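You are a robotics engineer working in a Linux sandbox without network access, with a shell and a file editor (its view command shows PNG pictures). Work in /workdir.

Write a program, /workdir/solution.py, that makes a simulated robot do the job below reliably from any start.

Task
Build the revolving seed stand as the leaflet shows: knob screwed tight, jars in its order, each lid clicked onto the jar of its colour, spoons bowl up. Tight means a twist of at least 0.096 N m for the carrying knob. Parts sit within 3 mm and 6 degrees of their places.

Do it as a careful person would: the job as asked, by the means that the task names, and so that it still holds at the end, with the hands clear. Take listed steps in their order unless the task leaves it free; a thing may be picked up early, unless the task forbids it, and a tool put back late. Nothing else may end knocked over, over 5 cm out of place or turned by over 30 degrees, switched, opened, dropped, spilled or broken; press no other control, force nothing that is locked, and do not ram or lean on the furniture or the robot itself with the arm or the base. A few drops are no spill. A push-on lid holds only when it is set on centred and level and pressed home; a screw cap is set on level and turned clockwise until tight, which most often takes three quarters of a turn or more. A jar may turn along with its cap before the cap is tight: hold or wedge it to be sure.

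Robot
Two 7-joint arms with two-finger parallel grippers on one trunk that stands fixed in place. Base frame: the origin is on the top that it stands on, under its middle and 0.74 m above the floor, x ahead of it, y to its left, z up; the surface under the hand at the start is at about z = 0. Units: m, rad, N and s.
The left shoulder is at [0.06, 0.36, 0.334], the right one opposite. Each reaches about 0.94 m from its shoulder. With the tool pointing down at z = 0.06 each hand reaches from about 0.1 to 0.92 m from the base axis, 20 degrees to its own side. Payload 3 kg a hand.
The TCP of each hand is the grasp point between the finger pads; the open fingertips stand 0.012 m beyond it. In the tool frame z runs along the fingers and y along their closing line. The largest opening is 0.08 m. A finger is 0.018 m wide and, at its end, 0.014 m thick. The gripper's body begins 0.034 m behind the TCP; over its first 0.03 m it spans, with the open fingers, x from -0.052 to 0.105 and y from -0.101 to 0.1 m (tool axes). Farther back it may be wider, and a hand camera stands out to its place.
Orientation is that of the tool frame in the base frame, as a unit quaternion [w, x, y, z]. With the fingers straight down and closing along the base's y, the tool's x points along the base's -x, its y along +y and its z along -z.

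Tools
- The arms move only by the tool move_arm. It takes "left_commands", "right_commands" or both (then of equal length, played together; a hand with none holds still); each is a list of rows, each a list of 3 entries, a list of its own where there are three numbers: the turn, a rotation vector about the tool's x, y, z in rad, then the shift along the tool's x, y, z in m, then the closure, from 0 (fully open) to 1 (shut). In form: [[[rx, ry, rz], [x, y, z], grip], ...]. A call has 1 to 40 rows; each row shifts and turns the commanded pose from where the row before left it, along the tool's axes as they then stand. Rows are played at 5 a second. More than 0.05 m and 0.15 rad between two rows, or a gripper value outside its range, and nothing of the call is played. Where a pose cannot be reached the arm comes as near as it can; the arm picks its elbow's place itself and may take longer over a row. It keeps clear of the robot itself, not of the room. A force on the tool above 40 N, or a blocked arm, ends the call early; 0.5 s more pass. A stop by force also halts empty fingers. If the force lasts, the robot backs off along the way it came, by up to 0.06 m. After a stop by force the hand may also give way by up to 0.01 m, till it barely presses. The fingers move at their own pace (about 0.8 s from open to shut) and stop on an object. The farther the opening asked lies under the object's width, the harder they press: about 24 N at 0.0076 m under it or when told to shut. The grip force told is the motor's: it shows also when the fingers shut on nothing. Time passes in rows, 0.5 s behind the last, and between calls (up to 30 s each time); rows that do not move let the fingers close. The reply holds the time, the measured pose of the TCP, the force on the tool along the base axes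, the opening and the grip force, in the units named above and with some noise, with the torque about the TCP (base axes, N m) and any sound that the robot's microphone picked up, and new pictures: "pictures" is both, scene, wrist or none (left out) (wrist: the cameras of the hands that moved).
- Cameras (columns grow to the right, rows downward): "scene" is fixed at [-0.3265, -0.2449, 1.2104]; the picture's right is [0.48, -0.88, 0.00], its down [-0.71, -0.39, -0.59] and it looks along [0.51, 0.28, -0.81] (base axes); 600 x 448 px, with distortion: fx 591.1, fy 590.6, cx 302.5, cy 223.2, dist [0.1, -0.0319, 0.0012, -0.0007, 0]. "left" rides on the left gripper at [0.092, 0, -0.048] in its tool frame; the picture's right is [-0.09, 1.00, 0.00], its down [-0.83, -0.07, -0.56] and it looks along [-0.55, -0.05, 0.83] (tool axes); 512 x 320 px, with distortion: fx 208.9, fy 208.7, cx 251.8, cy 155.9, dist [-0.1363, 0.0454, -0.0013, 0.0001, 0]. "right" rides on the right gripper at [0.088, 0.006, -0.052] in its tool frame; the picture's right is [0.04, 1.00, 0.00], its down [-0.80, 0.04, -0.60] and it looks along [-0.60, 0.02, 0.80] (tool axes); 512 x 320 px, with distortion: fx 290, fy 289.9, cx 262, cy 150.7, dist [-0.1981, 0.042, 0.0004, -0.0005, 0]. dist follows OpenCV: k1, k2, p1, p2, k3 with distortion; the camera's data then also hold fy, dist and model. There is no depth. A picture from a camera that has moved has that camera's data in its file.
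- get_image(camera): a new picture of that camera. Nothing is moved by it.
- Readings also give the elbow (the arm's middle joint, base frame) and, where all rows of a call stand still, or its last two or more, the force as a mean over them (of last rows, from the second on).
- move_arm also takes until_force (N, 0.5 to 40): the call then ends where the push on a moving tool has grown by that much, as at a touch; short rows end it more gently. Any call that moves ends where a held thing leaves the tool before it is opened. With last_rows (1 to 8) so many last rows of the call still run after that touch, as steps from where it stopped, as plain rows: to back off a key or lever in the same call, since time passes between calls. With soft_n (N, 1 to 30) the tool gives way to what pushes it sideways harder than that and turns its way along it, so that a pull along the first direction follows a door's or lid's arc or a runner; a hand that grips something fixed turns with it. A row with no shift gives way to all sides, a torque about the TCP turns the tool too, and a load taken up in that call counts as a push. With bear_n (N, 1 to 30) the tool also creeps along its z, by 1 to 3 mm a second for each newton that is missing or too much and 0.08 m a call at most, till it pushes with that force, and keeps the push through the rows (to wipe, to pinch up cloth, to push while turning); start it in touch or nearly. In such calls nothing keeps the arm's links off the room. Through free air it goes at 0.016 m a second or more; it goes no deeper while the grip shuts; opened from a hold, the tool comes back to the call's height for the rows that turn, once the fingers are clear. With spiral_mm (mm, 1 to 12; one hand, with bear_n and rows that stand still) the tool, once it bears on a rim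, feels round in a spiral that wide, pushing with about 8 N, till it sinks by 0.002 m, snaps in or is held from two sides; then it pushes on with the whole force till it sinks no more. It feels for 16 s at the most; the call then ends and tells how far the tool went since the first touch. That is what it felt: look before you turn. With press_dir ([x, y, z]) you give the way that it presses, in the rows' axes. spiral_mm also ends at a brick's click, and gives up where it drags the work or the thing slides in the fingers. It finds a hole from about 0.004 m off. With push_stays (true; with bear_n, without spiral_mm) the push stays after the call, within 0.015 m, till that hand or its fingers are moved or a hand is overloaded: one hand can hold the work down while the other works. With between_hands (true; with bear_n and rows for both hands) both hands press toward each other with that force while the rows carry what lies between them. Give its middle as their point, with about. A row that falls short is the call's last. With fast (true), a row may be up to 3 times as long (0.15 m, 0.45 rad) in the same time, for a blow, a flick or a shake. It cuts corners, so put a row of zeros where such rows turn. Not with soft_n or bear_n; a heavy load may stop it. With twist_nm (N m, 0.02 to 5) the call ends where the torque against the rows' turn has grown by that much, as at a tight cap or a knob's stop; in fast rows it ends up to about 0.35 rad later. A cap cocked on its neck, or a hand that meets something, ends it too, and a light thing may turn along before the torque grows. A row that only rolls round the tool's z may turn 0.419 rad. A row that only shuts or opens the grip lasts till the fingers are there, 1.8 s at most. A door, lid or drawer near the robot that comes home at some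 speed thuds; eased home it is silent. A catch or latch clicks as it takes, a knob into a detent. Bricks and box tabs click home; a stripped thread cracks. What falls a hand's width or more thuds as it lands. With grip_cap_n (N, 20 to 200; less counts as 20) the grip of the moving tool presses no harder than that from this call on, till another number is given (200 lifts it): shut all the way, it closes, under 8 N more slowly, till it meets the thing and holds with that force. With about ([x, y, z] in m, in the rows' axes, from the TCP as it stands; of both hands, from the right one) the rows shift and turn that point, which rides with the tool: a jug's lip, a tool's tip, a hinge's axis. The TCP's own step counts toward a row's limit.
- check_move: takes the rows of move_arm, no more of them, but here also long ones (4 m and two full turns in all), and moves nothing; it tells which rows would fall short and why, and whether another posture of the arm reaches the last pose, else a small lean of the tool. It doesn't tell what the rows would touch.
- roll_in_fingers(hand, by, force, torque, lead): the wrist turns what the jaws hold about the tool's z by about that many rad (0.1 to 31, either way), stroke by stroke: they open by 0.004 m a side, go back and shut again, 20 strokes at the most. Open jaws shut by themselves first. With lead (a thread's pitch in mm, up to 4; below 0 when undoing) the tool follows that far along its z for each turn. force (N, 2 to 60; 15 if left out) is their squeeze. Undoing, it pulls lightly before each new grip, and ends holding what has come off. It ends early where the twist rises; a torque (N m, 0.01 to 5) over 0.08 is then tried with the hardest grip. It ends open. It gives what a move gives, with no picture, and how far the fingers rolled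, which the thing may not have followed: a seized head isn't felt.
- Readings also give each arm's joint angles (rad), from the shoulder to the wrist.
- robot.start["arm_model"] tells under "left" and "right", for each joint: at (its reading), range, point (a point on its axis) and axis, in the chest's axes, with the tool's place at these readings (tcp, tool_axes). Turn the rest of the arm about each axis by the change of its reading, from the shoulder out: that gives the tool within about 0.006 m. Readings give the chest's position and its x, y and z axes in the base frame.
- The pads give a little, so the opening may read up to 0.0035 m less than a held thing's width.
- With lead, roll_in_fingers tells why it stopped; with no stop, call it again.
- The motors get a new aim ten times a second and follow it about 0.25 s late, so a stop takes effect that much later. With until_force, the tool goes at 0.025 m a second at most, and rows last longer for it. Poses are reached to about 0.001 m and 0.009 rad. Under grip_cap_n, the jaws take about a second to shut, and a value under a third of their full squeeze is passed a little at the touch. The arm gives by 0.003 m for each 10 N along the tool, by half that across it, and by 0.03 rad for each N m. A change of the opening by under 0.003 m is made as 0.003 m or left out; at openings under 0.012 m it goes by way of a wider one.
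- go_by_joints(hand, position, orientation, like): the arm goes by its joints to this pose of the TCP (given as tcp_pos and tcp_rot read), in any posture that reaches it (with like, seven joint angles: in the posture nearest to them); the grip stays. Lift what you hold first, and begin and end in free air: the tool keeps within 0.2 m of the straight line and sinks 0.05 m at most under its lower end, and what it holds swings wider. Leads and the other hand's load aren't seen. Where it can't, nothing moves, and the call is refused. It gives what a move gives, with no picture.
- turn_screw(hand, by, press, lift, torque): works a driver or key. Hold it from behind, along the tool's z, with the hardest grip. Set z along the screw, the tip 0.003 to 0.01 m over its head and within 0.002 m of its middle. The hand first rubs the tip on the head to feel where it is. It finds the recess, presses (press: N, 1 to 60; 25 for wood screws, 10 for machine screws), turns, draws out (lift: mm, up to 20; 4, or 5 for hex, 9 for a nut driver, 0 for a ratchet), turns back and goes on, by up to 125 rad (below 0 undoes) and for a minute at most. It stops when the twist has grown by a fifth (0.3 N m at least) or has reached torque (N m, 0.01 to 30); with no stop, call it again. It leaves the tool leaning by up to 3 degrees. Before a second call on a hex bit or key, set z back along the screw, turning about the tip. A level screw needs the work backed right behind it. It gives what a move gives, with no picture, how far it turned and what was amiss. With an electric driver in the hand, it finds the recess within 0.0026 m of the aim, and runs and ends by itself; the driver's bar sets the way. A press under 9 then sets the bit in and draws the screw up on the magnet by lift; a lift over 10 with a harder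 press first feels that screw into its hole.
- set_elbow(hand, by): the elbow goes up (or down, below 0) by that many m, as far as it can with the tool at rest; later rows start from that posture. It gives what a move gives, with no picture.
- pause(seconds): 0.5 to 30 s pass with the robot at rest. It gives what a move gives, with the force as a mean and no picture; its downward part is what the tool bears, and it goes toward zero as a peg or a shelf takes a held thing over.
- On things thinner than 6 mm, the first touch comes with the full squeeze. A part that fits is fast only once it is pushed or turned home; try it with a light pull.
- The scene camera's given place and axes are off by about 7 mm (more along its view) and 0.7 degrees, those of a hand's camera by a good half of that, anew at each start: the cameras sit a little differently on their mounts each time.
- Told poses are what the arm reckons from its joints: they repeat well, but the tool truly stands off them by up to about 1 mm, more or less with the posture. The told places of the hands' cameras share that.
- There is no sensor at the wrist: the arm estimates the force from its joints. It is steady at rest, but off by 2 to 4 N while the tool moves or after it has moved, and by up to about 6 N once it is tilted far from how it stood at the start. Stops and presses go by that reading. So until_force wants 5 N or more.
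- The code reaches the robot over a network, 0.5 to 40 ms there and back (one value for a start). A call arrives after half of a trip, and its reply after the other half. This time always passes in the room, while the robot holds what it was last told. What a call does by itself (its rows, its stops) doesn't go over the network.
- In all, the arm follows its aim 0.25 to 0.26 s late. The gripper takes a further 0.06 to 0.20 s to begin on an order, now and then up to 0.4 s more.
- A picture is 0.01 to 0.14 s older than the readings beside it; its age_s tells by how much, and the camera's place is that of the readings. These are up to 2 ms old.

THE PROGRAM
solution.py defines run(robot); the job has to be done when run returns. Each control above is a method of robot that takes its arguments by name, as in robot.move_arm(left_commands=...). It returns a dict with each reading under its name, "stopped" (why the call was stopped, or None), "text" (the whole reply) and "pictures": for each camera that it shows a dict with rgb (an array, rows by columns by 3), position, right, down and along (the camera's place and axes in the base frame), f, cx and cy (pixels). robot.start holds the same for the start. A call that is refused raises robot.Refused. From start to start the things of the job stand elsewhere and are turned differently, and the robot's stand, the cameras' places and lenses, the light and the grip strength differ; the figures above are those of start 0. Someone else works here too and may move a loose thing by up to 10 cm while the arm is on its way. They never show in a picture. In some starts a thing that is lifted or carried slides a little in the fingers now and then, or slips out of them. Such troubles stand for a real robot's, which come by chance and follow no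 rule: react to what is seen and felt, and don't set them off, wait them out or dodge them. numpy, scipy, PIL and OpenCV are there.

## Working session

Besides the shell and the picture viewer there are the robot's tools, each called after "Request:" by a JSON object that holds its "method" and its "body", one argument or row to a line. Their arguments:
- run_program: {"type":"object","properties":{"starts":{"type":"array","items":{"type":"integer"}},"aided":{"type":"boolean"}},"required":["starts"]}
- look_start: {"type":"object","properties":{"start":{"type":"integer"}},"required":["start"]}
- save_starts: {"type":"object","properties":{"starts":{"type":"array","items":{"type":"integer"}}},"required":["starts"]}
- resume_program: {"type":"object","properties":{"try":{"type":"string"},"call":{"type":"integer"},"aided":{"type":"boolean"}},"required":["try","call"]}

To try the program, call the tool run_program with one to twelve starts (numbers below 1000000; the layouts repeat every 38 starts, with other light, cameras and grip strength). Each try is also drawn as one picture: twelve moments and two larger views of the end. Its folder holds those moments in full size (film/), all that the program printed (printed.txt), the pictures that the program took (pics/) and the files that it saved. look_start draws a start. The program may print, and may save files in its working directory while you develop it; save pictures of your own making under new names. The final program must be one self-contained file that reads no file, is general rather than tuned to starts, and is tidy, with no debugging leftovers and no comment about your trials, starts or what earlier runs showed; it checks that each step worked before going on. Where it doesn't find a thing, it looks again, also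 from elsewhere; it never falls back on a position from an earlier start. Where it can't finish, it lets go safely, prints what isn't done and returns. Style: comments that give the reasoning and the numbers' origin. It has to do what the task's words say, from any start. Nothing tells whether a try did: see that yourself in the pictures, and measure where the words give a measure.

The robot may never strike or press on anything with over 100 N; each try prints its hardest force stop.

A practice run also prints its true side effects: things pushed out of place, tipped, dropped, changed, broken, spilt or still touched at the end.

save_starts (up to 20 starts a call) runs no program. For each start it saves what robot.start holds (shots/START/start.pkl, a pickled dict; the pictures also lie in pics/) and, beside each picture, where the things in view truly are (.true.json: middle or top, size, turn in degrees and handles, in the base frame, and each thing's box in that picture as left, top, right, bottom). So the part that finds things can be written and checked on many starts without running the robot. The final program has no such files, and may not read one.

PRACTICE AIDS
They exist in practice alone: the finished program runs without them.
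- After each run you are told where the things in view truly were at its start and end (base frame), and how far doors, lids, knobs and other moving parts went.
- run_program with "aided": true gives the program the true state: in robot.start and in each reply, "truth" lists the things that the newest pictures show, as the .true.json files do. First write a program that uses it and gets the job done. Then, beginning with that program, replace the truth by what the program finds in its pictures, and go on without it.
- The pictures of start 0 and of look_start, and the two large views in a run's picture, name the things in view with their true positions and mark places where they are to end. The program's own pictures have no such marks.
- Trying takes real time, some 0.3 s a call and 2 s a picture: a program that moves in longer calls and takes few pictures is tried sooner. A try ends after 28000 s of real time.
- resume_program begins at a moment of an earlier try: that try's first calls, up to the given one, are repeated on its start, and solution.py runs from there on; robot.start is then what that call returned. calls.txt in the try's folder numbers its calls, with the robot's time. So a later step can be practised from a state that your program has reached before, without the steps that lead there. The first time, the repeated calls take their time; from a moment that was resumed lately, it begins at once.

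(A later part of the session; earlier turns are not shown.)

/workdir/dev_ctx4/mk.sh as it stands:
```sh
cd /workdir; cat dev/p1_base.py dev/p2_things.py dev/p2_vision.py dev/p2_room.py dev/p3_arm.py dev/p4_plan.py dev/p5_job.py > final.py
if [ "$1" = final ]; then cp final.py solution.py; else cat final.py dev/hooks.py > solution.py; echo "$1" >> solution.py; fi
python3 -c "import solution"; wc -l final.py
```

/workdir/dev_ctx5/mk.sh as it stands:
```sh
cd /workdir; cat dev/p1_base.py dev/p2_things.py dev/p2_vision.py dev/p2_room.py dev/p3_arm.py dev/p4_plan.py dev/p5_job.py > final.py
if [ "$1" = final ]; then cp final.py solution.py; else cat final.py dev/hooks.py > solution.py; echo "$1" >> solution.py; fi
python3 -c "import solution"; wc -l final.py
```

```bash
cd /workdir && cat dev/p1_base.py dev/p2_things.py dev/p5_job.py
```

```text
"""Build the revolving seed stand with two arms and their hand cameras.

Lengths are in mm and angles in rad; they are converted to metres only where the robot is
called. A hand pose is (x, y, z, yaw, lean): with yaw and lean 0 the fingers point down and the
camera is on the robot's side, and a positive lean swings the camera up, about the closing line.
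"""
import itertools
import re
from contextlib import contextmanager, suppress
from dataclasses import dataclass, field, replace
from functools import cached_property

import cv2
import numpy as np
from scipy.ndimage import gaussian_filter1d
from scipy.spatial.transform import Rotation

UP = np.array([0.0, 0.0, 1.0])


class Setback(Exception):
    """A step did not work out; the caller looks again and retries."""


class NoWay(Setback):
    """A pose can't be reached; nothing has moved."""


def heading(angle):
    """Level unit vector(s) at these angles from the base's x."""
    return np.stack([np.cos(angle), np.sin(angle), np.zeros_like(angle, float)], -1)


def wrap(angle, period=2 * np.pi):
    return (angle + period / 2) % period - period / 2


def unit(vectors):
    return vectors / (np.linalg.norm(vectors, axis=-1, keepdims=True) + 1e-12)


def apart(a, b):
    """Distance between two places, seen from above."""
    return float(np.hypot(a[0] - b[0], a[1] - b[1]))


def turn(rotation_vector):
    return Rotation.from_rotvec(rotation_vector).as_matrix()


def turn_between(axes_from, axes_to):
    """Rotation vector, in the first axes, that leads to the second."""
    return Rotation.from_matrix(axes_from.T @ axes_to).as_rotvec()


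def tool_axes(poses):
    return Rotation.from_euler("ZY", np.asarray(poses)[..., 3:] + [0, np.pi]).as_matrix()


def at_height(pose, z):
    return np.r_[pose[:2], z, pose[3:]]


def raised(pose, by):
    return at_height(pose, pose[2] + by)



# ---------------------------------------------------------------------------------------------
# The things
# ---------------------------------------------------------------------------------------------

AROUND = heading(np.arange(48) * np.pi / 24)
THIRDS = np.arange(3) * 2 * np.pi / 3
COLOURS = ("green", "pink", "yellow")


def circle(z, radius, offset=0.0, angle=0.0):
    """An edge as rows of (point, tangent)."""
    around = heading(np.linspace(0, 2 * np.pi, int(np.clip(6 * radius, 24, 144)), endpoint=False))
    return np.stack([radius * around + offset * heading(angle) + z * UP, np.cross(UP, around)], 1)


def straight(a, b):
    points = np.linspace(a, b, 30)
    return np.stack([points, unit(np.gradient(points, axis=0))], 1)


class Shape:
    """A kind of part, with its z along its axis and its origin in the middle of its underside.

    profile: (z, radius[, radius along y]) from the bottom up, the solid whose outline is sought.
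    marks: other edges that show. colour: log ratios red/green, green/blue and log brightness, each
    less the table's, so that light and colour cast drop out. patch: (z, radius) of the disc that
    shows this colour. leeway: how far the brightness may stray. period: the turn after which it
    looks the same, if it isn't round. bulk: the cylinders (radius, top) that the hand keeps off.
    tray: the radius of a thin floor that hides what is under it.
    """

    def __init__(self, profile=(), marks=(), colour=None, patch=None, leeway=0.35, period=0, bulk=(), tray=0):
        self.colour, self.patch, self.leeway, self.period, self.tray = colour, patch, leeway, period, tray
        self.marks = np.concatenate([np.zeros((0, 2, 3)), *marks])
        self.profile = np.array([(row[0], row[1], row[-1]) for row in profile], float)
        if not profile:
            return
        self.bulk = bulk or [(self.profile[:, 1:].max(), self.profile[-1, 0])]
        self.radius, self.height = np.max(self.bulk, axis=0)
        levels = [self.profile[0] * [1, 0, 0], self.profile[0]]
        for a, b in zip(self.profile, self.profile[1:]):
            levels += list(np.linspace(a, b, int((b[0] - a[0]) / 2.5) + 2)[1:])
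        z, wide, deep = np.array(levels + [self.profile[-1] * [1, 0, 0]]).T
        self.mesh = mesh = np.c_[wide, deep, z][:, None] * (AROUND + UP)
        onward = np.roll(mesh, -1, 1)
        self.face_centres = (mesh[1:] + mesh[:-1] + onward[1:] + onward[:-1]) / 4
        self.face_normals = np.cross(onward[1:] - mesh[:-1], mesh[1:] - onward[:-1])

    def edges(self, eye):
        """The marks, and the outline: where faces toward the eye meet faces turned from it."""
        if not len(self.profile):
            return self.marks
        mesh, shown = self.mesh, ((eye - self.face_centres) * self.face_normals).sum(-1) > 0
        level = np.stack([mesh, unit(np.roll(mesh, -1, 1) - np.roll(mesh, 1, 1))], 2)[1:-1]
        rising = np.stack([(mesh[1:] + mesh[:-1]) / 2, unit(mesh[1:] - mesh[:-1])], 2)
        return np.concatenate([self.marks, level[shown[1:] != shown[:-1]],
                               rising[shown != np.roll(shown, 1, 1)]])

    def holds(self, points):
        """Which points lie over 0.4 mm deep in the solid; less would let an outline hide itself."""
        (x, y, z), (levels, wide, deep) = np.moveaxis(points, -1, 0), self.profile.T
        within = np.hypot(x / np.interp(z, levels, wide - 0.4), y / np.interp(z, levels, deep - 0.4)) < 1
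        in_tray = (np.hypot(x, y) < self.tray) & (z > 0) & (z < 2.6)
        return in_tray | within & (z > levels[0] + 0.4) & (z < levels[-1] - 0.4)


# The sizes of the parts, measured in close pictures.
HOLE_RING, SOCKET_RING = 43.0, 54.0  # the plate's jar holes, and the spoon sockets opposite them
STEEL = (-0.04, -0.12, 0.15)
FOOT = Shape([(3.2, 61.7), (10.5, 61.9), (14, 45), (16, 4), (90, 4), (91, 3.2)],
             colour=(-0.21, 0, -0.65), patch=(12, 62), bulk=[(62, 17), (5, 91)])
BEARING = Shape([(0.3, 18.3), (10, 18.8)], [circle(10, 18.8), circle(9.5, 4.4)],
                STEEL, (8, 19), leeway=0.7)
DISH = Shape([(3, 11.8), (17.8, 11.8)], [circle(17.8, 11.8), circle(17.8, 4.2), circle(9.7, 72.8)],
             STEEL, (6, 73), leeway=0.7, bulk=[(73, 10), (12, 18)], tray=72)
SLEEVE = Shape([(0.9, 9.9), (15, 9.9)], colour=(-0.03, -0.09, -1.0), patch=(8, 11))
PLATE = Shape([(0.3, 72), (3.4, 72), (3.5, 11.7), (19.6, 11.7)],
              [circle(19.6, 11.7), circle(19.6, 4.2)]
              + [circle(3.5, 21.9, HOLE_RING, angle) for angle in THIRDS]
              + [circle(16.5, 6, -SOCKET_RING, angle) for angle in THIRDS],
              STEEL, (4, 72), leeway=0.7, period=THIRDS[1], bulk=[(72, 4), (62, 17), (12, 20)])
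KNOB = Shape([(0, 11.9), (4, 11.9), (8.5, 8), (30, 7), (36, 8.8), (40, 14), (45, 15.1), (52.5, 15.1),
              (57.7, 11.7)], colour=(0.28, 0.18, -0.54), patch=(15, 22))
SPOON = Shape([(0, 3), (76, 3), (80, 2.6, 6.3), (84, 3.2, 8.3), (88.5, 3.4, 9), (93, 3.2, 8.4),
               (97, 2.6, 6.9), (100, 1.8, 4.6), (102, 0.6, 1)],
              colour=(0.22, 0.7, -0.3), patch=(88, 9), period=np.pi)
# Clear glass hardly shows, so a jar is told by its seeds and its coloured band.
JARS = {name: Shape([(2.5, 19), (44, 19), (44.1, 20.9), (51.6, 21.1)], [circle(51.6, 21.1)],
                    colour, (40, 21), bulk=[(21, 62)])
        for name, colour in zip(COLOURS, [(-0.18, 0.34, -0.3), (0.23, -0.21, 0), (0.14, 0.51, 0)])}
LIDS = {name: Shape([(0.6, 23.1), (11.4, 23.3), (12, 22)], colour=colour, patch=(9, 24))
        for name, colour in zip(COLOURS, [(-0.5, 0.33, -0.36), (0.63, -0.47, 0), (0.16, 0.8, 0.26)])}
BANDS = {JARS[name]: LIDS[name].colour for name in COLOURS}
BLOCK = Shape([(0, 80, 14), (32, 80, 14)])  # as far as it hides the spoons
FINISHED = Shape([(0, 76), (140, 76)], bulk=[(76, 97), (16, 140)])  # the room that the stand will take

# How a loose part can rest: (tilt of its axis, height of its origin, where along it the colour shows).
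# The knob lies on the rims of its base and head. A spoon stands in its block, lies, or leans on something.
RESTS = {shape: [(0, 0, shape.patch[0]), (np.pi / 2, shape.radius, shape.height / 2), (np.pi, shape.height, 3)][:count]
         for count, shapes in ((1, (FOOT, DISH, PLATE)), (2, (BEARING, SLEEVE, *JARS.values())), (3, LIDS.values()))
         for shape in shapes}
RESTS[KNOB] = [(np.radians(86), 11.9, 32), (0, 0, 48)]
RESTS[SPOON] = [(0, 8, 88), (np.pi / 2, 3.2, 88), (1.25, 3, 88), (0.95, 3, 88), (0.6, 2, 88), (1.9, 36, 88)]

# The leaflet is an A3 sheet that leans back by 30 degrees. Its origin is on the table, under the
# middle of its view "from above"; x points away from the reader and y to the reader's left.
SHEET = np.array([[0, -1, 0], [0.5, 0, 0.866]])
SHEET_CORNERS = np.array([(-335, 253), (-335, -44), (85, -44), (85, 253)]) @ SHEET + 44 * UP
LEAFLET = Shape(marks=[straight(a, b) for a, b in zip(SHEET_CORNERS, SHEET_CORNERS[1:])]
                + [circle(0, 36)[::3, :, :2] @ SHEET + [44 * UP, 0 * UP]])
PRINTED = [(-0.45, 0.2, -0.55), (0.5, -0.4, -0.2), (0.16, 0.7, 0.05)]  # the three lids in that view
# The wall rises behind the table's far edge, which shows on both sides of the leaflet.
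WALL = Shape(marks=[straight((0, side * 260, 0), (0, side * 580, 0)) for side in (-1, 1)])


@dataclass
class Handling:
    width: float  # between the pads
    grip: float  # the TCP's height over the part's origin
    entry: float = 0  # the origin's height over the table as it meets its seat's mouth
    home: float = 0  # and when it is all the way on
    pinch: float = 0  # where along it the pads take it when it lies on its side
    floor: float = 0  # the part's own face under the fingertips
    leans: tuple = (0, 0.36, 0.72, -0.45)


SPINDLE_TOP = 91.0
# The palm is 34 mm behind the TCP, so the two lowest parts go down the spindle only in a leaning hand.
HANDLING = {
    FOOT: Handling(8, 66),
    BEARING: Handling(36.5, 13.5, SPINDLE_TOP, 16.3, pinch=5, leans=(0.72,)),
    DISH: Handling(23.7, 17, SPINDLE_TOP, 26.4, floor=3.5, leans=(0.72,)),
    SLEEVE: Handling(18.5, 15, SPINDLE_TOP, 44.5, pinch=9),
    PLATE: Handling(23.7, 17, SPINDLE_TOP, 59.6, floor=3.5),
    KNOB: Handling(29, 48, SPINDLE_TOP, 79.8, pinch=47, leans=(0,)),
    SPOON: Handling(6, 71.5, 76.2, 29.3, pinch=65),
    **{shape: Handling(41, 57, 63.2, 29.3, pinch=50) for shape in JARS.values()},
    **{shape: Handling(46.2, 13.5, 91.3, 83, pinch=6) for shape in LIDS.values()},
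}


@dataclass(eq=False)
class Thing:
    name: str
    shape: Shape
    place: np.ndarray = None  # None while it isn't known
    axes: np.ndarray = field(default_factory=lambda: np.eye(3))
    tumbled: bool = False  # it may have ended on any face, and hasn't been seen from close by since

    @property
    def yaw(self):
        """Where its x points, or its axis if it lies."""
        return np.arctan2(*self.axes[1::-1, 2 if self.lying else 0])

    @property
    def tilt(self):
        return np.arccos(np.clip(self.axes[2, 2], -1, 1))

    @property
    def upright(self):
        return self.tilt < 0.5

    @property
    def lying(self):
        return 0.5 <= self.tilt < np.pi - 0.5

    @property
    def handling(self):
        return HANDLING[self.shape]

    @property
    def rests(self):
        return sorted(RESTS[self.shape], key=lambda rest: abs(rest[0] - self.tilt))

    @property
    def middle(self):
        return self.along(self.shape.height / 2)

    @property
    def surface(self):
        return self.shape.mesh[:, ::4].reshape(-1, 3) @ self.axes.T + self.place

    def along(self, z):
        return self.place + z * self.axes[:, 2]

    def local(self, points):
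        return (points - self.place) @ self.axes

    def come_to_rest(self):
        """Let go on the table, it drops into the nearest of its resting poses."""
        tilt, lift, _ = self.rests[0]
        self.place, self.axes = at_height(self.place, lift), turn(self.yaw * UP) @ turn([0, tilt, 0])
        return self

    def become(self, other):
        self.place, self.axes = other.place, other.axes

    def move(self, shift, rotation, pivot):
        self.place, self.axes = pivot + shift + rotation @ (self.place - pivot), rotation @ self.axes
        return self


# ---------------------------------------------------------------------------------------------
# The job
# ---------------------------------------------------------------------------------------------

TOUCH = 7  # N; the force reading wanders by up to 4 N in a move
HOME = 1.8  # a part this near to its seat's height is home; the task allows 3 mm
PITCH = 1.25  # of the spindle's M8 thread
MOST_ATTEMPTS, MOST_STEPS = 16, 80


class Builder:
    def __init__(self, robot):
        self.room = Room()
        self.arms = [Arm(robot, side, self.room) for side in ("left", "right")]
        self.planner = Planner(self.room, self.arms)
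        self.way = None  # the way of the part that is in hand
        self.clicked = []  # the lids that were heard to snap on
        self.finished = False

    # -- looking ------------------------------------------------------------------------------

    def sweep_views(self, stations, radius=280):
        """Pictures from high up, with the hands drawn in; stations are (swing toward the middle, lean)."""
        views = []
        for arm, other in itertools.permutations(self.arms):
            other.park()
            arm.opening = 20  # nearly shut, the fingers hide least
            for swing, lean in stations:
                with suppress(NoWay):
                    arm.travel(arm.from_polar(radius, -swing * arm.outward, 380, 0, lean))
                    views.append(arm.view())
        return views

    def survey(self, attempt):
        """Find everything anew, from other places at each attempt, and from more if something is missing."""
        room, off, views = self.room, (0, 0.15, -0.15)[attempt % 3], []
        if room.leaflet.place is None:
            # Until the wall is known, the hands only rise, draw in and stay upright.
            for arm in self.arms:
                start = arm.polar(arm.pose)
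                arm.play(arm.sweep([start, at_height(start, 390), np.r_[280, start[1], 390, start[3:]]], 40))
            views += self.sweep_views([(0.8 + off, 0), (0.3 + off, 0), (-0.3, 0)])
            room.find_leaflet(views)
        for radius in (280, 450):
            upright = [(0.5 - off, 0.1), (-0.5, 0.3)] * (not views or radius > 280)
            views += self.sweep_views([(1.35 + off, 0.45), (0.75 + off, 0.45), (0.1 + off, 0.45), *upright], radius)
            if room.built:
                room.find_stand(views)
            room.find_all(views, [arm for arm in self.arms if not arm.calibrated])
            if room.solids() == room.parts:
                break

    def calibrate(self, arm):
        """Feel the table's height, then set the camera right on the foot and what lies about it."""
        room = self.room
        for spot in self.planner.free_spots(replace(room.sleeve, place=room.foot.place)):
            poses = arm.poses(at_height(spot, 12), ANY_YAW, 0)
            costs = arm.rate(poses, 20)
< truncated lines 329-385 >
... before = replace(part)
        turns = either_way(0.3, 0.05) if part.lying else either_way(part.shape.period / 2, 0.1)
        search([part], views, level_grid((0, 0), 9, 1.5), turns, self.room.screens, part.middle)
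        fit([[part]], views, freedom_of(part), self.room.screens)
        if search([part], views, others=self.room.screens) < SEEN:
            part.become(before)
            part.tumbled = True
            raise Setback(f"the {part.name} isn't where it was")

    def see_load(self, arm):
        """Look how the part sits in the fingers now: about as it did, unless it has clearly slid or swung."""
        part, views, axes, found = arm.load, [arm.view()], turn(arm.pose[3] * UP), []
        others = [thing for thing in self.room.screens if thing is not part]
        for slide, swing, doubt in ((0, 0, 0), (8, 0, 0.1), (8, 0.5, 0.2)):
            trial = replace(part)
            search([trial], views, either_way(slide, 1, axes[:, 0])[:, None] + either_way(slide, 1),
                   either_way(swing, 0.04, axes[:, 1]), others, arm.tcp)
            fit([[Thing("grip", Shape(), arm.tcp, axes), trial]], views, SWUNG if part.shape is SPOON else IN_HAND,
                others, reaches=(6, 4, 3, 2, 1.5))
            found.append((search([trial], views, others=others) - doubt, trial))
        agreement, trial = max(found, key=lambda sighting: sighting[0])
        if agreement > 0.2:
            part.become(trial)
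            arm.hold(part)

    # -- taking and leaving -------------------------------------------------------------------

    def take(self, way):
        arm, part, self.way = way.arm, way.part, way
        arm.opening = min(way.width + (NARROW if self.room.is_started(part) else WIDE), 80)
        before = replace(part)
        self.see_part(part, self.views_from(arm, hover(way.pick), 35))
        way.pick[:2] = (part.place + part.axes @ before.local(way.pick[:3]))[:2]
        way.pick[3] += wrap(part.yaw - before.yaw) * part.lying
        above = raised(way.pick, 4) if part.shape is SPOON and part.lying else way.pick
        arm.line(raised(hover(above), -8))
        if arm.sink(arm.aim[2] - above[2], TOUCH) and arm.tcp[2] > above[2] + 1.5:
            raise Setback(f"the hand met something on its way to the {part.name}")
        arm.settle(above[:3])
        if above is not way.pick:  # the pads reach under the stem's middle only with the tips on the table
            arm.sink(10, TOUCH, step=1.2)
        arm.grip(0)
        if abs(arm.width - way.width) > 3:
            part.tumbled = True
            raise Setback(f"the fingers missed the {part.name}")
        if np.isfinite(way.upright):  # the pads have centred it and set it square to themselves
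            closing, axis, pinched = arm.axes[:, 1], part.axes[:, 2], part.along(part.local(arm.tcp)[2])
            part.move(closing * (closing @ (arm.tcp - pinched)),
                      turn(np.cross(closing, axis) * (closing @ axis)), pinched)
        arm.hold(part)
        arm.heard = ""

    def lift(self, arm):
        arm.line(raised(arm.pose, 35), 6)
        self.see_load(arm)

    def let_go(self, arm, by):
        arm.load = None
        arm.grip(min(arm.width + by, 80))
        arm.line(hover(arm.pose), 12)

    def set_down(self, arm, pose):
        part = arm.load
        arm.travel(raised(pose, 35))
        arm.settle(raised(pose, 35)[:3])
        if not arm.sink(30, TOUCH):
            arm.sink(min(10, arm.aim[2] + 1.5 - lowest_tcp(pose[4])), TOUCH, step=1.5)
        self.let_go(arm, WIDE)
        part.come_to_rest().tumbled = True

    def drag(self, way):
        arm, part = way.arm, way.part
        arm.opening = 1
        arm.travel(hover(way.pick))
        if not arm.sink(arm.aim[2] - way.pick[2] - 8, TOUCH) and not arm.sink(20, TOUCH, step=1.2):
            raise Setback(f"the fingers didn't meet the {part.name}")
        part.move(way.drop[:3] - way.pick[:3], np.eye(3), 0).tumbled = True
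        arm.line(at_height(way.drop, arm.aim[2]), 4, pushing=True, bear_n=7, press_dir=arm.downward)
        arm.line(hover(arm.pose))

    # -- fitting ------------------------------------------------------------------------------

    def approach(self, way):
        """Carry a part to over its seat."""
        arm, part, room = way.arm, way.part, self.room
        top = max(thing.along(thing.shape.height)[2] for thing in room.built)
        above, seat = raised(way.drop, top + 12 - part.handling.home), room.seat(part)
        if not way.blind:
            self.see_stand(self.views_from(arm, above, 50))
        if apart(seat, room.seat(part)) > 6:
            cost, way.drop = self.planner.seating(arm, part, way.drop[4], arm.in_hand.place)
            if np.isinf(cost):
                raise Setback(f"the {part.name}'s seat has moved out of reach")
        arm.travel(at_height(way.drop, above[2]))

    def align(self, arm, part, mouth):
        """Hold a part upright, 3 mm over a point."""
        for gap in (12, 3):
            # Lean the hand by as much as the part has swung in the fingers.
            pose = arm.pose + np.r_[0, 0, 0, 0, np.cross(part.axes[:, 2], UP) @ arm.axes[:, 1]]
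            pose[:3] = mouth + gap * UP - tool_axes(pose) @ arm.in_hand.place
            if arm.line(pose, 5, until_force=TOUCH):
                raise Setback(f"the {part.name} met something over its seat")
            if gap > 3:
                self.see_load(arm)
        arm.settle(mouth + 3 * UP, arm.in_hand.place)

    def start(self, way):
        """Get a part well into its seat. If it lands on the rim, it feels round for the hole;
        a spoon would only swing in the fingers, so that is lifted and tried 2.5 mm aside instead."""
        arm, part, handling, spoon = way.arm, way.part, way.part.handling, way.part.shape is SPOON
        # A spoon beside its socket stands on the plate, 13 mm lower; a cocked jar gets about 6 mm in.
        well_in = handling.entry - (24 if spoon else 12 if part in self.room.jars else 1.5)
        for aside in [0, 0, *2.5 * AROUND[::8]][:8 if spoon else 3]:
            self.approach(way)
            self.align(arm, part, at_height(self.room.seat(part), handling.entry) + aside)
            arm.sink(part.place[2] - well_in + 4.5, TOUCH, step=1.2)
            if not spoon and part.place[2] > well_in:
                arm.rest(10, bear_n=7, spiral_mm=4, press_dir=arm.downward)
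            if part.place[2] < well_in:
                return
            self.draw_out(arm, part)
        raise Setback(f"the {part.name} didn't go in")

    @staticmethod
    def draw_out(arm, part):
        arm.line(at_height(arm.pose, arm.tcp[2] + part.handling.entry + 8 - part.place[2]), 5)

    def lower(self, arm, part):
        """Take a part down to its seat; a ring that sits tight is worked down by turning it to and fro."""
        home = part.handling.home
        if part.place[2] > home + 6:
            arm.sink(part.place[2] - home - 4, 10, step=3)
        if not arm.sink(part.place[2] - home + 6, TOUCH, step=1.2):
            self.draw_out(arm, part)
            raise Setback(f"there is nothing under the {part.name}")
        # The bearing takes so hard a push that it may slide up in the fingers; the hand follows it on.
        yaw, stuck, goal = arm.pose[3], 0, home + (-2.5 if part.shape is BEARING else 0.5)
        for side in [1, -1] * 30:
            before = part.place[2]
            if before < goal or stuck == 2 or part not in self.room.column:
                break
            # The arm gives 0.3 mm for each newton. The push grows to 30 N, but to 22 N where the seat is near.
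            force = 22 if before < home + HOME else 30
            z = max(arm.aim[2] - np.clip(0.3 * (force - arm.push), -1, 3), arm.tcp[2] - 11)
            jolted = arm.line(np.r_[arm.aim[:2], z, yaw + side * SWING, arm.pose[4]], pushing=True)
            stuck = stuck + 1 if part.place[2] > before - 0.3 and (jolted or arm.push > force - 8) else 0
        arm.line(at_height(arm.pose, arm.tcp[2]))

    def click(self, arm, lid):
        """Press a lid on, 5 N harder at each step, until it is heard to snap."""
        while "snap" not in arm.heard and lid not in self.clicked:
            if arm.tcp[2] - arm.aim[2] > 9.5 or lid.place[2] < lid.handling.home - 6:
                self.draw_out(arm, lid)
                lid.tumbled = True
                raise Setback(f"the {lid.name} didn't click")
            arm.line(raised(arm.pose, -1.5), pushing=True)
        self.clicked.append(lid)
        arm.line(at_height(arm.pose, arm.tcp[2] + lid.handling.home - lid.place[2]), 3)

    def screw(self, arm, knob):
        """Turn the knob down stroke by stroke, until it bears a twist well over the 0.096 N m asked.

        The torque reading drifts by about 0.1 N m while the arm moves, so the twist is taken at
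        rest, as what the reading loses when the fingers open.
        """
        handling, yaw, proofs = knob.handling, arm.pose[3], 0
        to_go = knob.place[2] - handling.home
        arm.grip(0, grip_cap_n=20)  # the pads then slip before the thread is harmed
        for _ in range(34):  # the thread takes 6 turns; the rest is for it to catch
            goal = np.r_[arm.aim[:2], arm.tcp[2] - 1, yaw - STROKE, 0]
            if to_go > 4.5:  # it is pressed on until the thread has surely caught
                arm.line(goal, pushing=True, bear_n=8)
            elif arm.line(goal, pushing=True, twist_nm=0.2):
                arm.line(arm.pose - [0, 0, 0, 0.12, 0], pushing=True)
            to_go = max(to_go - PITCH * (yaw - arm.pose[3]) / (2 * np.pi), 0)
            loaded, head = arm.twist, at_height(arm.tcp, handling.home + handling.grip + to_go)
            arm.load = None
            arm.grip(handling.width + NARROW)
            twist = abs(loaded - arm.twist)
            proofs = proofs + 1 if twist > 0.13 and to_go < 4.5 else 0
            knob.place = at_height(knob.place, handling.home + to_go)
            if proofs == 2:
                arm.rest(grip_cap_n=200)
                print(f"The knob is tight: it bore {twist:.2f} N m.")
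                return
            arm.line(np.r_[head, yaw, 0])
            arm.settle(head)
            arm.grip(0)
            if abs(arm.width - handling.width) > 3:
                raise Setback("the knob has left the spindle")
            arm.hold(knob)
        raise Setback("the knob doesn't get tight")

    def drive_home(self, arm, part):
        room = self.room
        (self.screw if part is room.knob else self.click if part in room.lids else self.lower)(arm, part)
        self.let_go(arm, NARROW)
        views = self.close_views(at_height(room.seat(part), max(arm.aim[2], 140)), [arm])
        if not room.see_on_seat(part, views):
            raise Setback(f"the {part.name} isn't seen on the stand")
        self.see_stand(views)
        if not room.is_home(part):
            raise Setback(f"the {part.name} isn't home")
        if part in room.column:
            part.place, part.axes = room.seat(part), turn(part.yaw * UP)
        room.built.append(part)

    # -- the steps ----------------------------------------------------------------------------

    def carry_out(self, ways):
        way = next(iter(ways), None)
        if way is None:
            raise Setback(f"no hand can go on with the {self.room.next_part.name}")
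        arm, part = way.arm, way.part
        if not arm.calibrated:
            self.calibrate(arm)
        if not way.width:
            self.drag(way)
            return
        # The dish and the plate hide the stand, and a spoon from the table turns the camera off it.
        way.blind = way.to_seat and (part.shape in (DISH, PLATE) or part.lying)
        if way.blind:
            self.see_stand(self.close_views(self.room.foot.place + (165 if part.lying else 130) * UP, [arm]))
        self.take(way)
        if not way.to_seat:
            self.lift(arm)
            self.set_down(arm, way.drop)
            return
        if not self.room.is_started(part):
            self.lift(arm)
            self.start(way)
        self.drive_home(arm, part)

    def inspect(self):
        """A last look at what has been put into the stand; anything amiss is to be done again."""
        room = self.room
        views = self.close_views(room.foot.place + 170 * UP)
        self.see_stand(views)
        for part in room.lids + room.spoons:
            if not (room.see_on_seat(part, views) and room.is_home(part)):
                room.built.remove(part)
                raise Setback(f"the {part.name} has left its place")
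        self.finished = True

    def advance(self):
        """Do the next thing that the leaflet's next step needs."""
        room, planner, part = self.room, self.planner, self.room.next_part
        for arm in self.arms:
            arm.park()
        if part is None:
            self.inspect()
        elif part.place is None:
            raise Setback(f"the {part.name} wasn't found")
        elif tumbled := [other for other in room.solids(room.built) if other.tumbled and not room.is_started(other)]:
            self.see_tumbled(tumbled[0])
        elif part is not room.foot:
            self.carry_out(planner.in_seat(part) if room.is_started(part) else planner.ways(part))
        elif not planner.site_is_good():
            self.carry_out(planner.ways(part, next_up=False))
        elif crowding := [other for other in room.parts[3:] if planner.is_in_the_way(other)]:
            self.carry_out(planner.ways(crowding[0], next_up=False))
        else:
            room.built.append(part)

    def withdraw(self):
        """Empty the hands safely and lift them."""
        for arm in self.arms:
            if arm.load is not None and not self.room.is_started(arm.load):
                with suppress(Setback):
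                    arm.line(raised(arm.pose, 30), 6)
                    self.set_down(arm, self.way.pick)
            if arm.opening == 0:
                self.let_go(arm, NARROW)
            if arm.aim[2] < 180 and arm.pose[4] <= STEEP:
                with suppress(Setback):
                    arm.line(at_height(arm.pose, 180))
            arm.opening = 80

    def build(self, troubles):
        steps = iter(range(MOST_STEPS, 0, -1))
        for attempt in range(MOST_ATTEMPTS):
            try:
                self.withdraw()
                self.survey(attempt)
                while not self.finished and next(steps, 0):
                    self.advance()
                return
            except troubles as trouble:
                print(f"Setback: {trouble}.")


def run(robot):
    builder, troubles = Builder(robot), (Setback, robot.Refused)
    builder.build(troubles)
    for last_move in (builder.withdraw, *(arm.park for arm in builder.arms)):
        with suppress(*troubles):
            last_move()
    left = [part.name for part in builder.room.parts if part not in builder.room.built]
    print("Not done: " + ", ".join(left) if left else "The stand is built.")
```

```bash
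cd /workdir && sh dev/mk.sh "" && cat dev/hooks.py v/lg.sh v/ev.sh
```

```text
1785 final.py

# ======================= development hooks (not part of the final program) =======================
import pickle,time,traceback,functools
np.set_printoptions(precision=2,suppress=True,linewidth=250)
_D=dict(n=0,pics=[],truth={},clock=0,depth=0,B=None)
def LOG(*a):
    with open('log.txt','a') as f: print(f"{_D['n']:4d} {_D['clock']:6.1f}"+' '*_D['depth'],*a,file=f)
_print=print
def print(*a,**k):
    if 'file' not in k: LOG('PRINT',*a); a=[a[0][:70]]
    if 'file' not in k and a[0].startswith(('Setback','The knob')): _D['sb']=_D.get('sb',-1)+1; return
    if 'file' not in k: a=[a[0],_D.get('sb')]
    _print(*a,**k)
_NAMES={'iron stand foot':'foot','thrust bearing':'bearing','turning dish':'dish','spacer sleeve':'sleeve','jar plate':'plate','carrying knob':'knob','seed spoon':'spoon','steel canister lid':'canister'}
def _tn(n): return _NAMES.get(n,n.replace('seed ','').replace('jar lid','lid'))
def _cmp(t):
    if t.place is None: return f'{t.name}:None'
    T=_D['truth'].get('spoon' if t.shape is SPOON else t.name); s=f'{t.name}{t.place.round(1)}t{np.degrees(t.tilt):.1f}'
    if not T: return s
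    u=min(T,key=lambda u:apart(np.array(u['centre'])*1000,t.middle)); e=t.middle+_D['arm'].table*UP-np.array(u['centre'])*1000
    return s+f" err{e.round(1)}T{u['tilt']}"
class _Robot:
    def __init__(s,r): s.r=r; s.start=r.start; s.Refused=r.Refused
    def __getattr__(s,name):
        def call(**k):
            r=getattr(s.r,name)(**k); _D['n']+=1; _D['clock']=r.get('clock',_D['clock'])
            if name=='get_image':
                g={}
                for t in r.get('truth') or []: g.setdefault(_tn(t['name']),[]).append(t)
                _D['truth'].update(g); _D['last']=r.get('truth')
            if name=='check_move' and 'short' in r['text']: LOG('check',r['text'][:260].replace('\n',' '))
            if name=='go_by_joints': LOG('! go_by_joints',k['hand'],_D['B'].arms[k['hand']=='right'].joints,r['text'][:100])
            if name=='move_arm':
                h='left' if 'left_commands' in k else 'right'; o={a:b for a,b in k.items() if 'commands' not in a and a!='press_dir'}
                x=' | '.join(l[:200] for l in r['text'].split('\n') if not l.startswith(('stops so far','clock','left_','right_','chest','left joints','right joints'))).replace("the force on the tool changed by as much as was asked; the commanded pose now lies on the row's line, as far along as the tool got",'touch')
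                LOG('.',h[0],len(k[h+'_commands']),o or '',(np.array(r[h+'_tcp_pos'])*1000).round(1),'F',np.array(r[h+'_contact_force']).round(0),'M',r[h+'_ft_torque'][2],'w',round(r[h+'_gripper_width']*1000,1),r[h+'_gripper_force'],x)
            return r
        return call
def _wrap(cls,name,after=None,before=None):
    f=getattr(cls,name)
    @functools.wraps(f)
    def g(self,*a,**k):
        if before: LOG('>',name,before(self,*a,**k))
        _D['depth']+=1
        try: r=f(self,*a,**k)
        except Setback as e:
            if not getattr(e,'told',0): e.told=1; LOG('!',name,e,'score',_D.get('score'),_D.get('who'))
            raise
        finally: _D['depth']-=1
        if after: LOG('<',name,after(self,r,*a,**k))
        return r
    setattr(cls,name,g)
_search=search
def search(g,*a,**k):
    r=_search(g,*a,**k); _D['score']=round(float(r),2)
    if len(g[-1].shape.profile): _D['who']=_cmp(g[-1])
    return r
_view=Arm.view
def _v(a):
    _D['arm']=a; v=_view(a); p=dict(v.picture); rm=a.room
    p.update(hand=a.side,tcp=a.tcp+a.table*UP,axes=a.axes,w=a.width,truth=_D.get('last'),n=_D['n'],mount=a.mount,table=a.table,load=a.load and a.load.name,built=[t.name for t in rm.built],things={t.name:(t.place,t.axes) for t in rm.parts+[rm.leaflet,rm.wall,rm.block]})
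    _D['pics'].append(p); LOG('. pic',len(_D['pics'])-1); return v
Arm.view=_v
_wrap(Room,'find_leaflet',lambda s,r,v:(s.leaflet.place,round(np.degrees(s.leaflet.yaw)),s.clockwise,'wall',s.leaflet.local(s.wall.place),round(np.degrees(s.wall.yaw)),_D['score']))
_wrap(Room,'find_all',lambda s,r,*a:' '.join(c for c in (_cmp(t) for t in s.parts) if 'err' not in c or max(abs(float(x)) for x in c.split('err[')[1].split(']')[0].split()[:2])>4))
_wrap(Room,'see_stand',lambda s,r,*a,**k:f'{r:.2f} '+_cmp(s.foot)+(f' plate yaw {np.degrees(s.plate.yaw):.1f} t{np.degrees(s.plate.tilt):.1f} {s.plate.place-s.foot.place}' if s.plate in s.built else ''))
_wrap(Builder,'calibrate',lambda s,r,a:(a.side,round(a.table,2),a.mount*[1,1,1,1e3,1e3,1e3]),lambda s,a:a.mount*[1,1,1,1e3,1e3,1e3])
_wrap(Builder,'see_part',lambda s,r,p,v:f"{_D['score']} "+_cmp(p))
_wrap(Builder,'see_load',lambda s,r,a:f"{_D['score']} {a.in_hand.place} {a.in_hand.axes[:,2]} "+_cmp(a.load),lambda s,a:f'{a.in_hand.place} {a.in_hand.axes[:,2]}')
_wrap(Builder,'take',None,lambda s,w:f'=== {w.part.name} {w.arm.side} {w.pick.round(1)} -> {w.drop.round(1)} seat={w.to_seat}')
_wrap(Room,'see_on_seat',lambda s,r,*a:f"{r} {_D['score']} {_D['who']}")
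_wrap(Builder,'start',lambda s,r,w:f'miss {(w.part.place-s.room.seat(w.part)).round(1)}')
for _n in ('lower','click','screw'): _wrap(Builder,_n,lambda s,r,a,p:f'felt {p.place[2]-p.handling.home:.1f}')
_wrap(Builder,'drag',None,lambda s,w:f'=== DRAG {w.part.name} {w.arm.side} {w.pick.round(1)} -> {w.drop.round(1)}')
_wrap(Builder,'see_tumbled',lambda s,r,p:_cmp(p))
for _n in ('inspect','approach','set_down','advance','drive_home','survey'): _wrap(Builder,_n)
_sight=Room.sightings
def _s(s,t,v,*rest):
    o=list(_sight(s,t,v,*rest))
    if t.tumbled and o: LOG('< sight',t.name,round(rest[0],1),[(round(float(a),2),b.middle[:2].round().tolist()) for a,b in o])
    return o
Room.sightings=_s
DROPS={}  # name -> (height, lean): let it fall once, to practise the recovery
_lift=Builder.lift
def _l(s,arm):
    _lift(s,arm); part=arm.load
    if part.name in DROPS:
        z,lean=DROPS.pop(part.name); spot=s.planner.free_spots(replace(part,shape=KNOB,axes=turn([0,1.5,0])))[0]
        poses=arm.poses(at_height(spot,z),ANY_YAW,lean); c,pose=best_pose(arm,poses,arm.rate(poses,60,[part]),True)
        LOG('! TEST DROP',part.name,pose,c); arm.travel(pose); arm.load=None; arm.grip(70); part.place=None; part.tumbled=True
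        arm.line(at_height(arm.pose,220)); arm.line(np.r_[arm.pose[:4],0]); raise Setback('test drop')
Builder.lift=_l
_init=Builder.__init__
STATE=None
def _i(s,r):
    if STATE: r.start={**STATE['start'],**r.start}
    _init(s,r); _D['B']=s; _D['arm']=s.arms[0]; rm=s.room
    if not STATE: return
    for t in rm.parts+[rm.leaflet,rm.wall,rm.block]:
        p,a=STATE['things'][t.name]; t.place=None if p is None else np.array(p); t.axes=np.array(a)
    rm.built=[t for t in rm.parts if t.name in STATE['built']]; s.clicked=list(rm.built); rm.clockwise=STATE['cw']; rm.spread=np.array(STATE['spread'])
    for a in s.arms:
        if a.side in STATE: a.mount=np.array(STATE[a.side][0]); a.table=STATE[a.side][1]; a.calibrated=True; a.read(r.start); a.trust_reading(1)
Builder.__init__=_i
_run=run
def run(robot):
    try: _run(_Robot(robot))
    except BaseException: LOG('! CRASH',traceback.format_exc()); raise
    finally: LOG('< cpu',round(time.process_time())); pickle.dump(_D['pics'],open('log.pkl','wb'))
# lg.sh run start [from to]
f=/workdir/runs/$1_start$2/log.txt
if [ -z "$3" ]; then grep -E '===| ! |felt|see_on_seat|cpu|find_all .' $f | sed 's/  */ /g; s/> take //; s/ seat=True//' | cut -c1-170; elif [ -z "$4" ]; then grep -v '^ *[0-9]* *[0-9.]* *[.>] ' $f | sed 's/  */ /g'| cut -c1-190;  else awk -v a=$3 -v b=$4 '$1>=a && $1<=b' $f | sed "s/  */ /g; s/'until_force': /uf/"| cut -c1-200; fi
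# events with context: ev.sh run start [ctx]
sed "s/  */ /g; s/'until_force': /uf/; s/; the commanded.*//; s/ (right hand)//; s/ (left hand)//" /workdir/runs/$1_start$2/log.txt | grep -v -E "wasn't found| pic | check " | grep -B${3:-4} ' ! ' | cut -c1-200
```

Request:
{"method": "run_program", "body": {
  "starts": [32,35,22,13,37,3],
  "aided": true
}}

```text
start 32: the program ran to its end; ended at 1986 s after 2689 calls; force stops 0; side effects: none; picture: runs/036_start32/film.png
truly, at the start (base frame, m): iron stand foot middle [0.365, 0.084, 0.039], turned -107.0 degrees; thrust bearing middle [0.067, -0.09, -0.002], turned -172.0 degrees; turning dish middle [0.295, 0.423, 0.002], turned -106.0 degrees; spacer sleeve middle [0.215, 0.149, 0.001], turned 178.0 degrees; jar plate middle [0.475, 0.209, 0.003], turned 147.0 degrees; green seed jar middle [0.469, 0.044, 0.024], turned -25.0 degrees; yellow seed jar middle [0.259, -0.286, 0.024], turned 143.0 degrees; pink seed jar middle [0.282, 0.185, 0.024], turned 27.0 degrees; seed spoon middle [0.266, -0.038, 0.052], turned -117.0 degrees; seed spoon middle [0.241, -0.083, 0.052], turned -145.0 degrees; seed spoon middle [0.222, -0.128, 0.052], turned -117.0 degrees; carrying knob middle [0.112, 0.086, 0.007], turned 84.0 degrees; green jar lid middle [0.335, -0.167, -0.001], turned -134.0 degrees; yellow jar lid middle [-0.047, -0.082, -0.001], turned -127.0 degrees; pink jar lid middle [0.18, 0.191, -0.001], turned 28.0 degrees; leaflet middle [0.576, -0.066, 0.126], turned -121.0 degrees
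truly, at the end (base frame, m): iron stand foot middle [0.367, 0.084, 0.039], turned -109.0 degrees; turning dish middle [0.367, 0.084, 0.028], turned -57.0 degrees; jar plate middle [0.367, 0.084, 0.062], turned 127.0 degrees; green seed jar middle [0.405, 0.068, 0.054], turned -60.0 degrees; yellow seed jar middle [0.363, 0.126, 0.054], turned -174.0 degrees; pink seed jar middle [0.332, 0.058, 0.054], turned -101.0 degrees; seed spoon middle [0.266, -0.038, 0.052], turned -117.0 degrees; seed spoon middle [0.241, -0.083, 0.052], turned -145.0 degrees; seed spoon middle [0.222, -0.128, 0.052], turned -117.0 degrees; carrying knob middle [0.367, 0.084, 0.102], turned -74.0 degrees; green jar lid middle [0.405, 0.068, 0.083], turned -164.0 degrees; pink jar lid middle [0.332, 0.058, 0.083], turned -70.0 degrees; steel canister lid middle [0.339, -0.519, 0.093], turned 162.0 degrees; steel canister middle [0.338, -0.52, 0.046], turned 162.0 degrees
Not done: yellow lid, spoon 1, spoon 2, spoon 3 16

start 35: the program ran to its end; ended at 1442 s after 1262 calls; force stops 1, the hardest at 40 N; side effects: none; picture: runs/036_start35/film.png
truly, at the start (base frame, m): iron stand foot middle [0.33, -0.024, 0.046], turned -44.0 degrees; thrust bearing middle [0.265, 0.167, 0.005], turned 165.0 degrees; turning dish middle [0.467, 0.144, 0.009], turned -96.0 degrees; spacer sleeve middle [0.201, 0.12, 0.008], turned -72.0 degrees; jar plate middle [0.41, 0.37, 0.01], turned 94.0 degrees; green seed jar middle [0.235, -0.341, 0.031], turned 71.0 degrees; yellow seed jar middle [0.134, -0.238, 0.031], turned -133.0 degrees; pink seed jar middle [0.468, -0.007, 0.031], turned -69.0 degrees; seed spoon middle [0.451, -0.169, 0.059], turned -103.0 degrees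; seed spoon middle [0.44, -0.217, 0.059], turned -103.0 degrees; seed spoon middle [0.429, -0.266, 0.059], turned -103.0 degrees; carrying knob middle [0.124, 0.241, 0.014], turned 40.0 degrees; green jar lid middle [0.332, -0.232, 0.006], turned -173.0 degrees; yellow jar lid middle [0.077, 0.142, 0.006], turned -15.0 degrees; pink jar lid middle [0.039, -0.236, 0.006], turned 3.0 degrees; steel canister lid middle [0.564, -0.554, 0.1], turned -180.0 degrees
truly, at the end (base frame, m): iron stand foot middle [0.319, -0.038, 0.046], turned -51.0 degrees; thrust bearing middle [0.319, -0.038, 0.021], turned -136.0 degrees; turning dish middle [0.387, -0.008, 0.023], turned 171.0 degrees; spacer sleeve middle [0.201, 0.12, 0.008], turned -72.0 degrees; jar plate middle [0.41, 0.37, 0.01], turned 94.0 degrees; green seed jar middle [0.235, -0.341, 0.031], turned 71.0 degrees; yellow seed jar middle [0.134, -0.238, 0.031], turned -133.0 degrees; pink seed jar middle [0.477, -0.028, 0.031], turned -31.0 degrees; seed spoon middle [0.451, -0.169, 0.059], turned -103.0 degrees; seed spoon middle [0.44, -0.217, 0.059], turned -103.0 degrees; seed spoon middle [0.429, -0.266, 0.059], turned -103.0 degrees; carrying knob middle [0.124, 0.241, 0.014], turned 40.0 degrees; green jar lid middle [0.332, -0.232, 0.006], turned -173.0 degrees; yellow jar lid middle [0.077, 0.142, 0.006], turned -15.0 degrees; pink jar lid middle [0.039, -0.236, 0.006], turned 3.0 degrees; steel canister lid middle [0.564, -0.554, 0.1], turned -180.0 degrees
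Not done: dish, sleeve, plate, knob, green jar, pink jar, yellow jar,  15

start 22: the program ran to its end; ended at 1543 s after 1585 calls; force stops 0; side effects: none; picture: runs/036_start22/film.png
truly, at the start (base frame, m): iron stand foot middle [0.121, 0.2, 0.038], turned -85.0 degrees; thrust bearing middle [0.299, -0.22, -0.003], turned 112.0 degrees; turning dish middle [0.308, 0.22, 0.001], turned -177.0 degrees; spacer sleeve middle [0.103, 0.001, 0.0], turned 118.0 degrees; jar plate middle [0.411, 0.446, 0.002], turned -5.0 degrees; green seed jar middle [0.249, -0.029, 0.023], turned -1.0 degrees; yellow seed jar middle [0.241, 0.111, 0.023], turned 156.0 degrees; pink seed jar middle [0.111, -0.084, 0.023], turned -79.0 degrees; seed spoon middle [0.452, -0.053, 0.051], turned -74.0 degrees; seed spoon middle [0.466, -0.101, 0.051], turned -74.0 degrees; seed spoon middle [0.48, -0.149, 0.051], turned -56.0 degrees; carrying knob middle [0.466, 0.051, 0.006], turned -127.0 degrees; green jar lid middle [0.316, -0.336, -0.002], turned 55.0 degrees; yellow jar lid middle [0.328, 0.029, -0.002], turned -46.0 degrees; pink jar lid middle [0.454, 0.324, -0.002], turned 68.0 degrees; spoon block middle [0.464, -0.1, 0.008], turned -74.0 degrees
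truly, at the end (base frame, m): turning dish middle [0.335, -0.112, 0.027], turned 78.0 degrees; jar plate middle [0.335, -0.112, 0.061], turned -63.0 degrees; green seed jar middle [0.332, -0.155, 0.053], turned -56.0 degrees; yellow seed jar middle [0.373, -0.093, 0.053], turned -171.0 degrees; pink seed jar middle [0.299, -0.088, 0.053], turned 79.0 degrees; seed spoon middle [0.287, -0.136, 0.073], turned -168.0 degrees; seed spoon middle [0.381, -0.141, 0.073], turned -55.0 degrees; seed spoon middle [0.338, -0.057, 0.073], turned 73.0 degrees; carrying knob middle [0.335, -0.112, 0.101], turned -143.0 degrees; green jar lid middle [0.332, -0.155, 0.082], turned 58.0 degrees; yellow jar lid middle [0.373, -0.093, 0.082], turned 34.0 degrees; pink jar lid middle [0.299, -0.088, 0.082], turned -167.0 degrees
The stand is built. 1

start 13: the program ran to its end; ended at 1553 s after 1326 calls; force stops 5, the hardest at 40 N; side effects: none; picture: runs/036_start13/film.png
truly, at the start (base frame, m): iron stand foot middle [0.136, 0.071, 0.039], turned -134.0 degrees; thrust bearing middle [0.241, -0.086, -0.002], turned 12.0 degrees; turning dish middle [0.318, 0.302, 0.002], turned -81.0 degrees; spacer sleeve middle [0.326, -0.237, 0.001], turned -130.0 degrees; jar plate middle [0.349, 0.076, 0.003], turned -146.0 degrees; green seed jar middle [0.225, -0.396, 0.024], turned 106.0 degrees; yellow seed jar middle [0.425, -0.219, 0.024], turned 53.0 degrees; pink seed jar middle [0.472, -0.446, 0.024], turned 158.0 degrees; seed spoon middle [0.492, -0.212, 0.052], turned -71.0 degrees; seed spoon middle [0.508, -0.259, 0.052], turned -71.0 degrees; seed spoon middle [0.524, -0.306, 0.052], turned -71.0 degrees; carrying knob middle [0.408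, -0.136, 0.007], turned -89.0 degrees; green jar lid middle [0.324, -0.162, -0.001], turned -155.0 degrees; yellow jar lid middle [0.1, -0.163, -0.001], turned -60.0 degrees; pink jar lid middle [0.376, -0.067, -0.001], turned -171.0 degrees; leaflet middle [0.617, -0.03, 0.126], turned -81.0 degrees
truly, at the end (base frame, m): spacer sleeve middle [0.326, -0.237, 0.001], turned -130.0 degrees; green seed jar middle [0.225, -0.396, 0.024], turned 106.0 degrees; yellow seed jar middle [0.425, -0.219, 0.024], turned 53.0 degrees; pink seed jar middle [0.472, -0.446, 0.024], turned 158.0 degrees; seed spoon middle [0.492, -0.212, 0.052], turned -71.0 degrees; seed spoon middle [0.508, -0.259, 0.052], turned -71.0 degrees; seed spoon middle [0.524, -0.306, 0.052], turned -71.0 degrees; yellow jar lid middle [0.1, -0.163, -0.001], turned -60.0 degrees
Not done: dish, sleeve, plate, knob, green jar, pink jar, yellow jar,  15

start 37: the program ran to its end; ended at 1480 s after 1477 calls; force stops 0; side effects: none; picture: runs/036_start37/film.png
truly, at the start (base frame, m): iron stand foot middle [0.486, 0.129, 0.04], turned -102.0 degrees; thrust bearing middle [0.509, 0.246, -0.001], turned -95.0 degrees; turning dish middle [0.239, 0.536, 0.003], turned -112.0 degrees; spacer sleeve middle [0.303, 0.243, 0.002], turned -71.0 degrees; jar plate middle [0.429, 0.372, 0.004], turned 63.0 degrees; green seed jar middle [0.325, 0.178, 0.025], turned -103.0 degrees; yellow seed jar middle [0.127, 0.015, 0.025], turned -92.0 degrees; pink seed jar middle [0.377, -0.017, 0.025], turned 31.0 degrees; seed spoon middle [0.467, -0.05, 0.053], turned -103.0 degrees; seed spoon middle [0.455, -0.099, 0.053], turned -96.0 degrees; seed spoon middle [0.444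, -0.148, 0.053], turned -103.0 degrees; carrying knob middle [0.565, 0.478, 0.008], turned 49.0 degrees; green jar lid middle [0.381, -0.209, 0.0], turned 56.0 degrees; yellow jar lid middle [0.206, 0.086, 0.0], turned -53.0 degrees; pink jar lid middle [0.275, 0.354, 0.0], turned -8.0 degrees; leaflet middle [0.675, 0.134, 0.127], turned -99.0 degrees
truly, at the end (base frame, m): turning dish middle [0.434, 0.104, 0.029], turned -75.0 degrees; jar plate middle [0.434, 0.105, 0.063], turned 52.0 degrees; green seed jar middle [0.474, 0.12, 0.055], turned -91.0 degrees; yellow seed jar middle [0.401, 0.131, 0.055], turned -11.0 degrees; pink seed jar middle [0.428, 0.062, 0.055], turned 13.0 degrees; seed spoon middle [0.476, 0.072, 0.075], turned -43.0 degrees; seed spoon middle [0.441, 0.159, 0.075], turned 89.0 degrees; seed spoon middle [0.384, 0.084, 0.075], turned -164.0 degrees; carrying knob middle [0.434, 0.104, 0.103], turned 44.0 degrees; green jar lid middle [0.474, 0.12, 0.084], turned 156.0 degrees; yellow jar lid middle [0.401, 0.131, 0.084], turned 96.0 degrees; pink jar lid middle [0.428, 0.062, 0.084], turned 34.0 degrees
The stand is built. 1

start 3: the program ran to its end; ended at 2694 s after 2515 calls; force stops 0; side effects: none; picture: runs/036_start3/film.png
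truly, at the start (base frame, m): iron stand foot middle [0.346, 0.223, 0.045], turned -87.0 degrees; thrust bearing middle [0.193, 0.288, 0.004], turned -73.0 degrees; turning dish middle [0.157, 0.512, 0.008], turned -72.0 degrees; spacer sleeve middle [0.447, 0.253, 0.007], turned -106.0 degrees; jar plate middle [0.361, 0.41, 0.009], turned -106.0 degrees; green seed jar middle [0.207, 0.081, 0.03], turned -1.0 degrees; yellow seed jar middle [0.106, -0.043, 0.03], turned -13.0 degrees; pink seed jar middle [0.307, -0.01, 0.03], turned 6.0 degrees; seed spoon middle [0.501, 0.034, 0.058], turned -61.0 degrees; seed spoon middle [0.494, -0.019, 0.058], turned -88.0 degrees; seed spoon middle [0.486, -0.068, 0.058], turned -89.0 degrees; carrying knob middle [0.473, 0.137, 0.013], turned 175.0 degrees; green jar lid middle [0.067, 0.235, 0.005], turned -38.0 degrees; yellow jar lid middle [0.229, -0.056, 0.005], turned -34.0 degrees; leaflet middle [0.615, 0.244, 0.132], turned -81.0 degrees; spoon block middle [0.492, -0.018, 0.015], turned -100.0 degrees
truly, at the end (base frame, m): turning dish middle [0.346, 0.223, 0.034], turned -103.0 degrees; jar plate middle [0.346, 0.223, 0.068], turned -152.0 degrees; green seed jar middle [0.365, 0.185, 0.06], turned -12.0 degrees; yellow seed jar middle [0.369, 0.259, 0.06], turned 18.0 degrees; pink seed jar middle [0.303, 0.226, 0.06], turned -32.0 degrees; seed spoon middle [0.399, 0.221, 0.08], turned 160.0 degrees; seed spoon middle [0.471, 0.142, 0.002], turned 5.0 degrees; seed spoon middle [0.32, 0.272, 0.08], turned -64.0 degrees; carrying knob middle [0.346, 0.223, 0.108], turned 11.0 degrees; green jar lid middle [0.365, 0.185, 0.089], turned -29.0 degrees; yellow jar lid middle [0.369, 0.259, 0.089], turned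 -36.0 degrees; pink jar lid middle [0.303, 0.226, 0.089], turned 51.0 degrees
Not done: spoon 3 16
```

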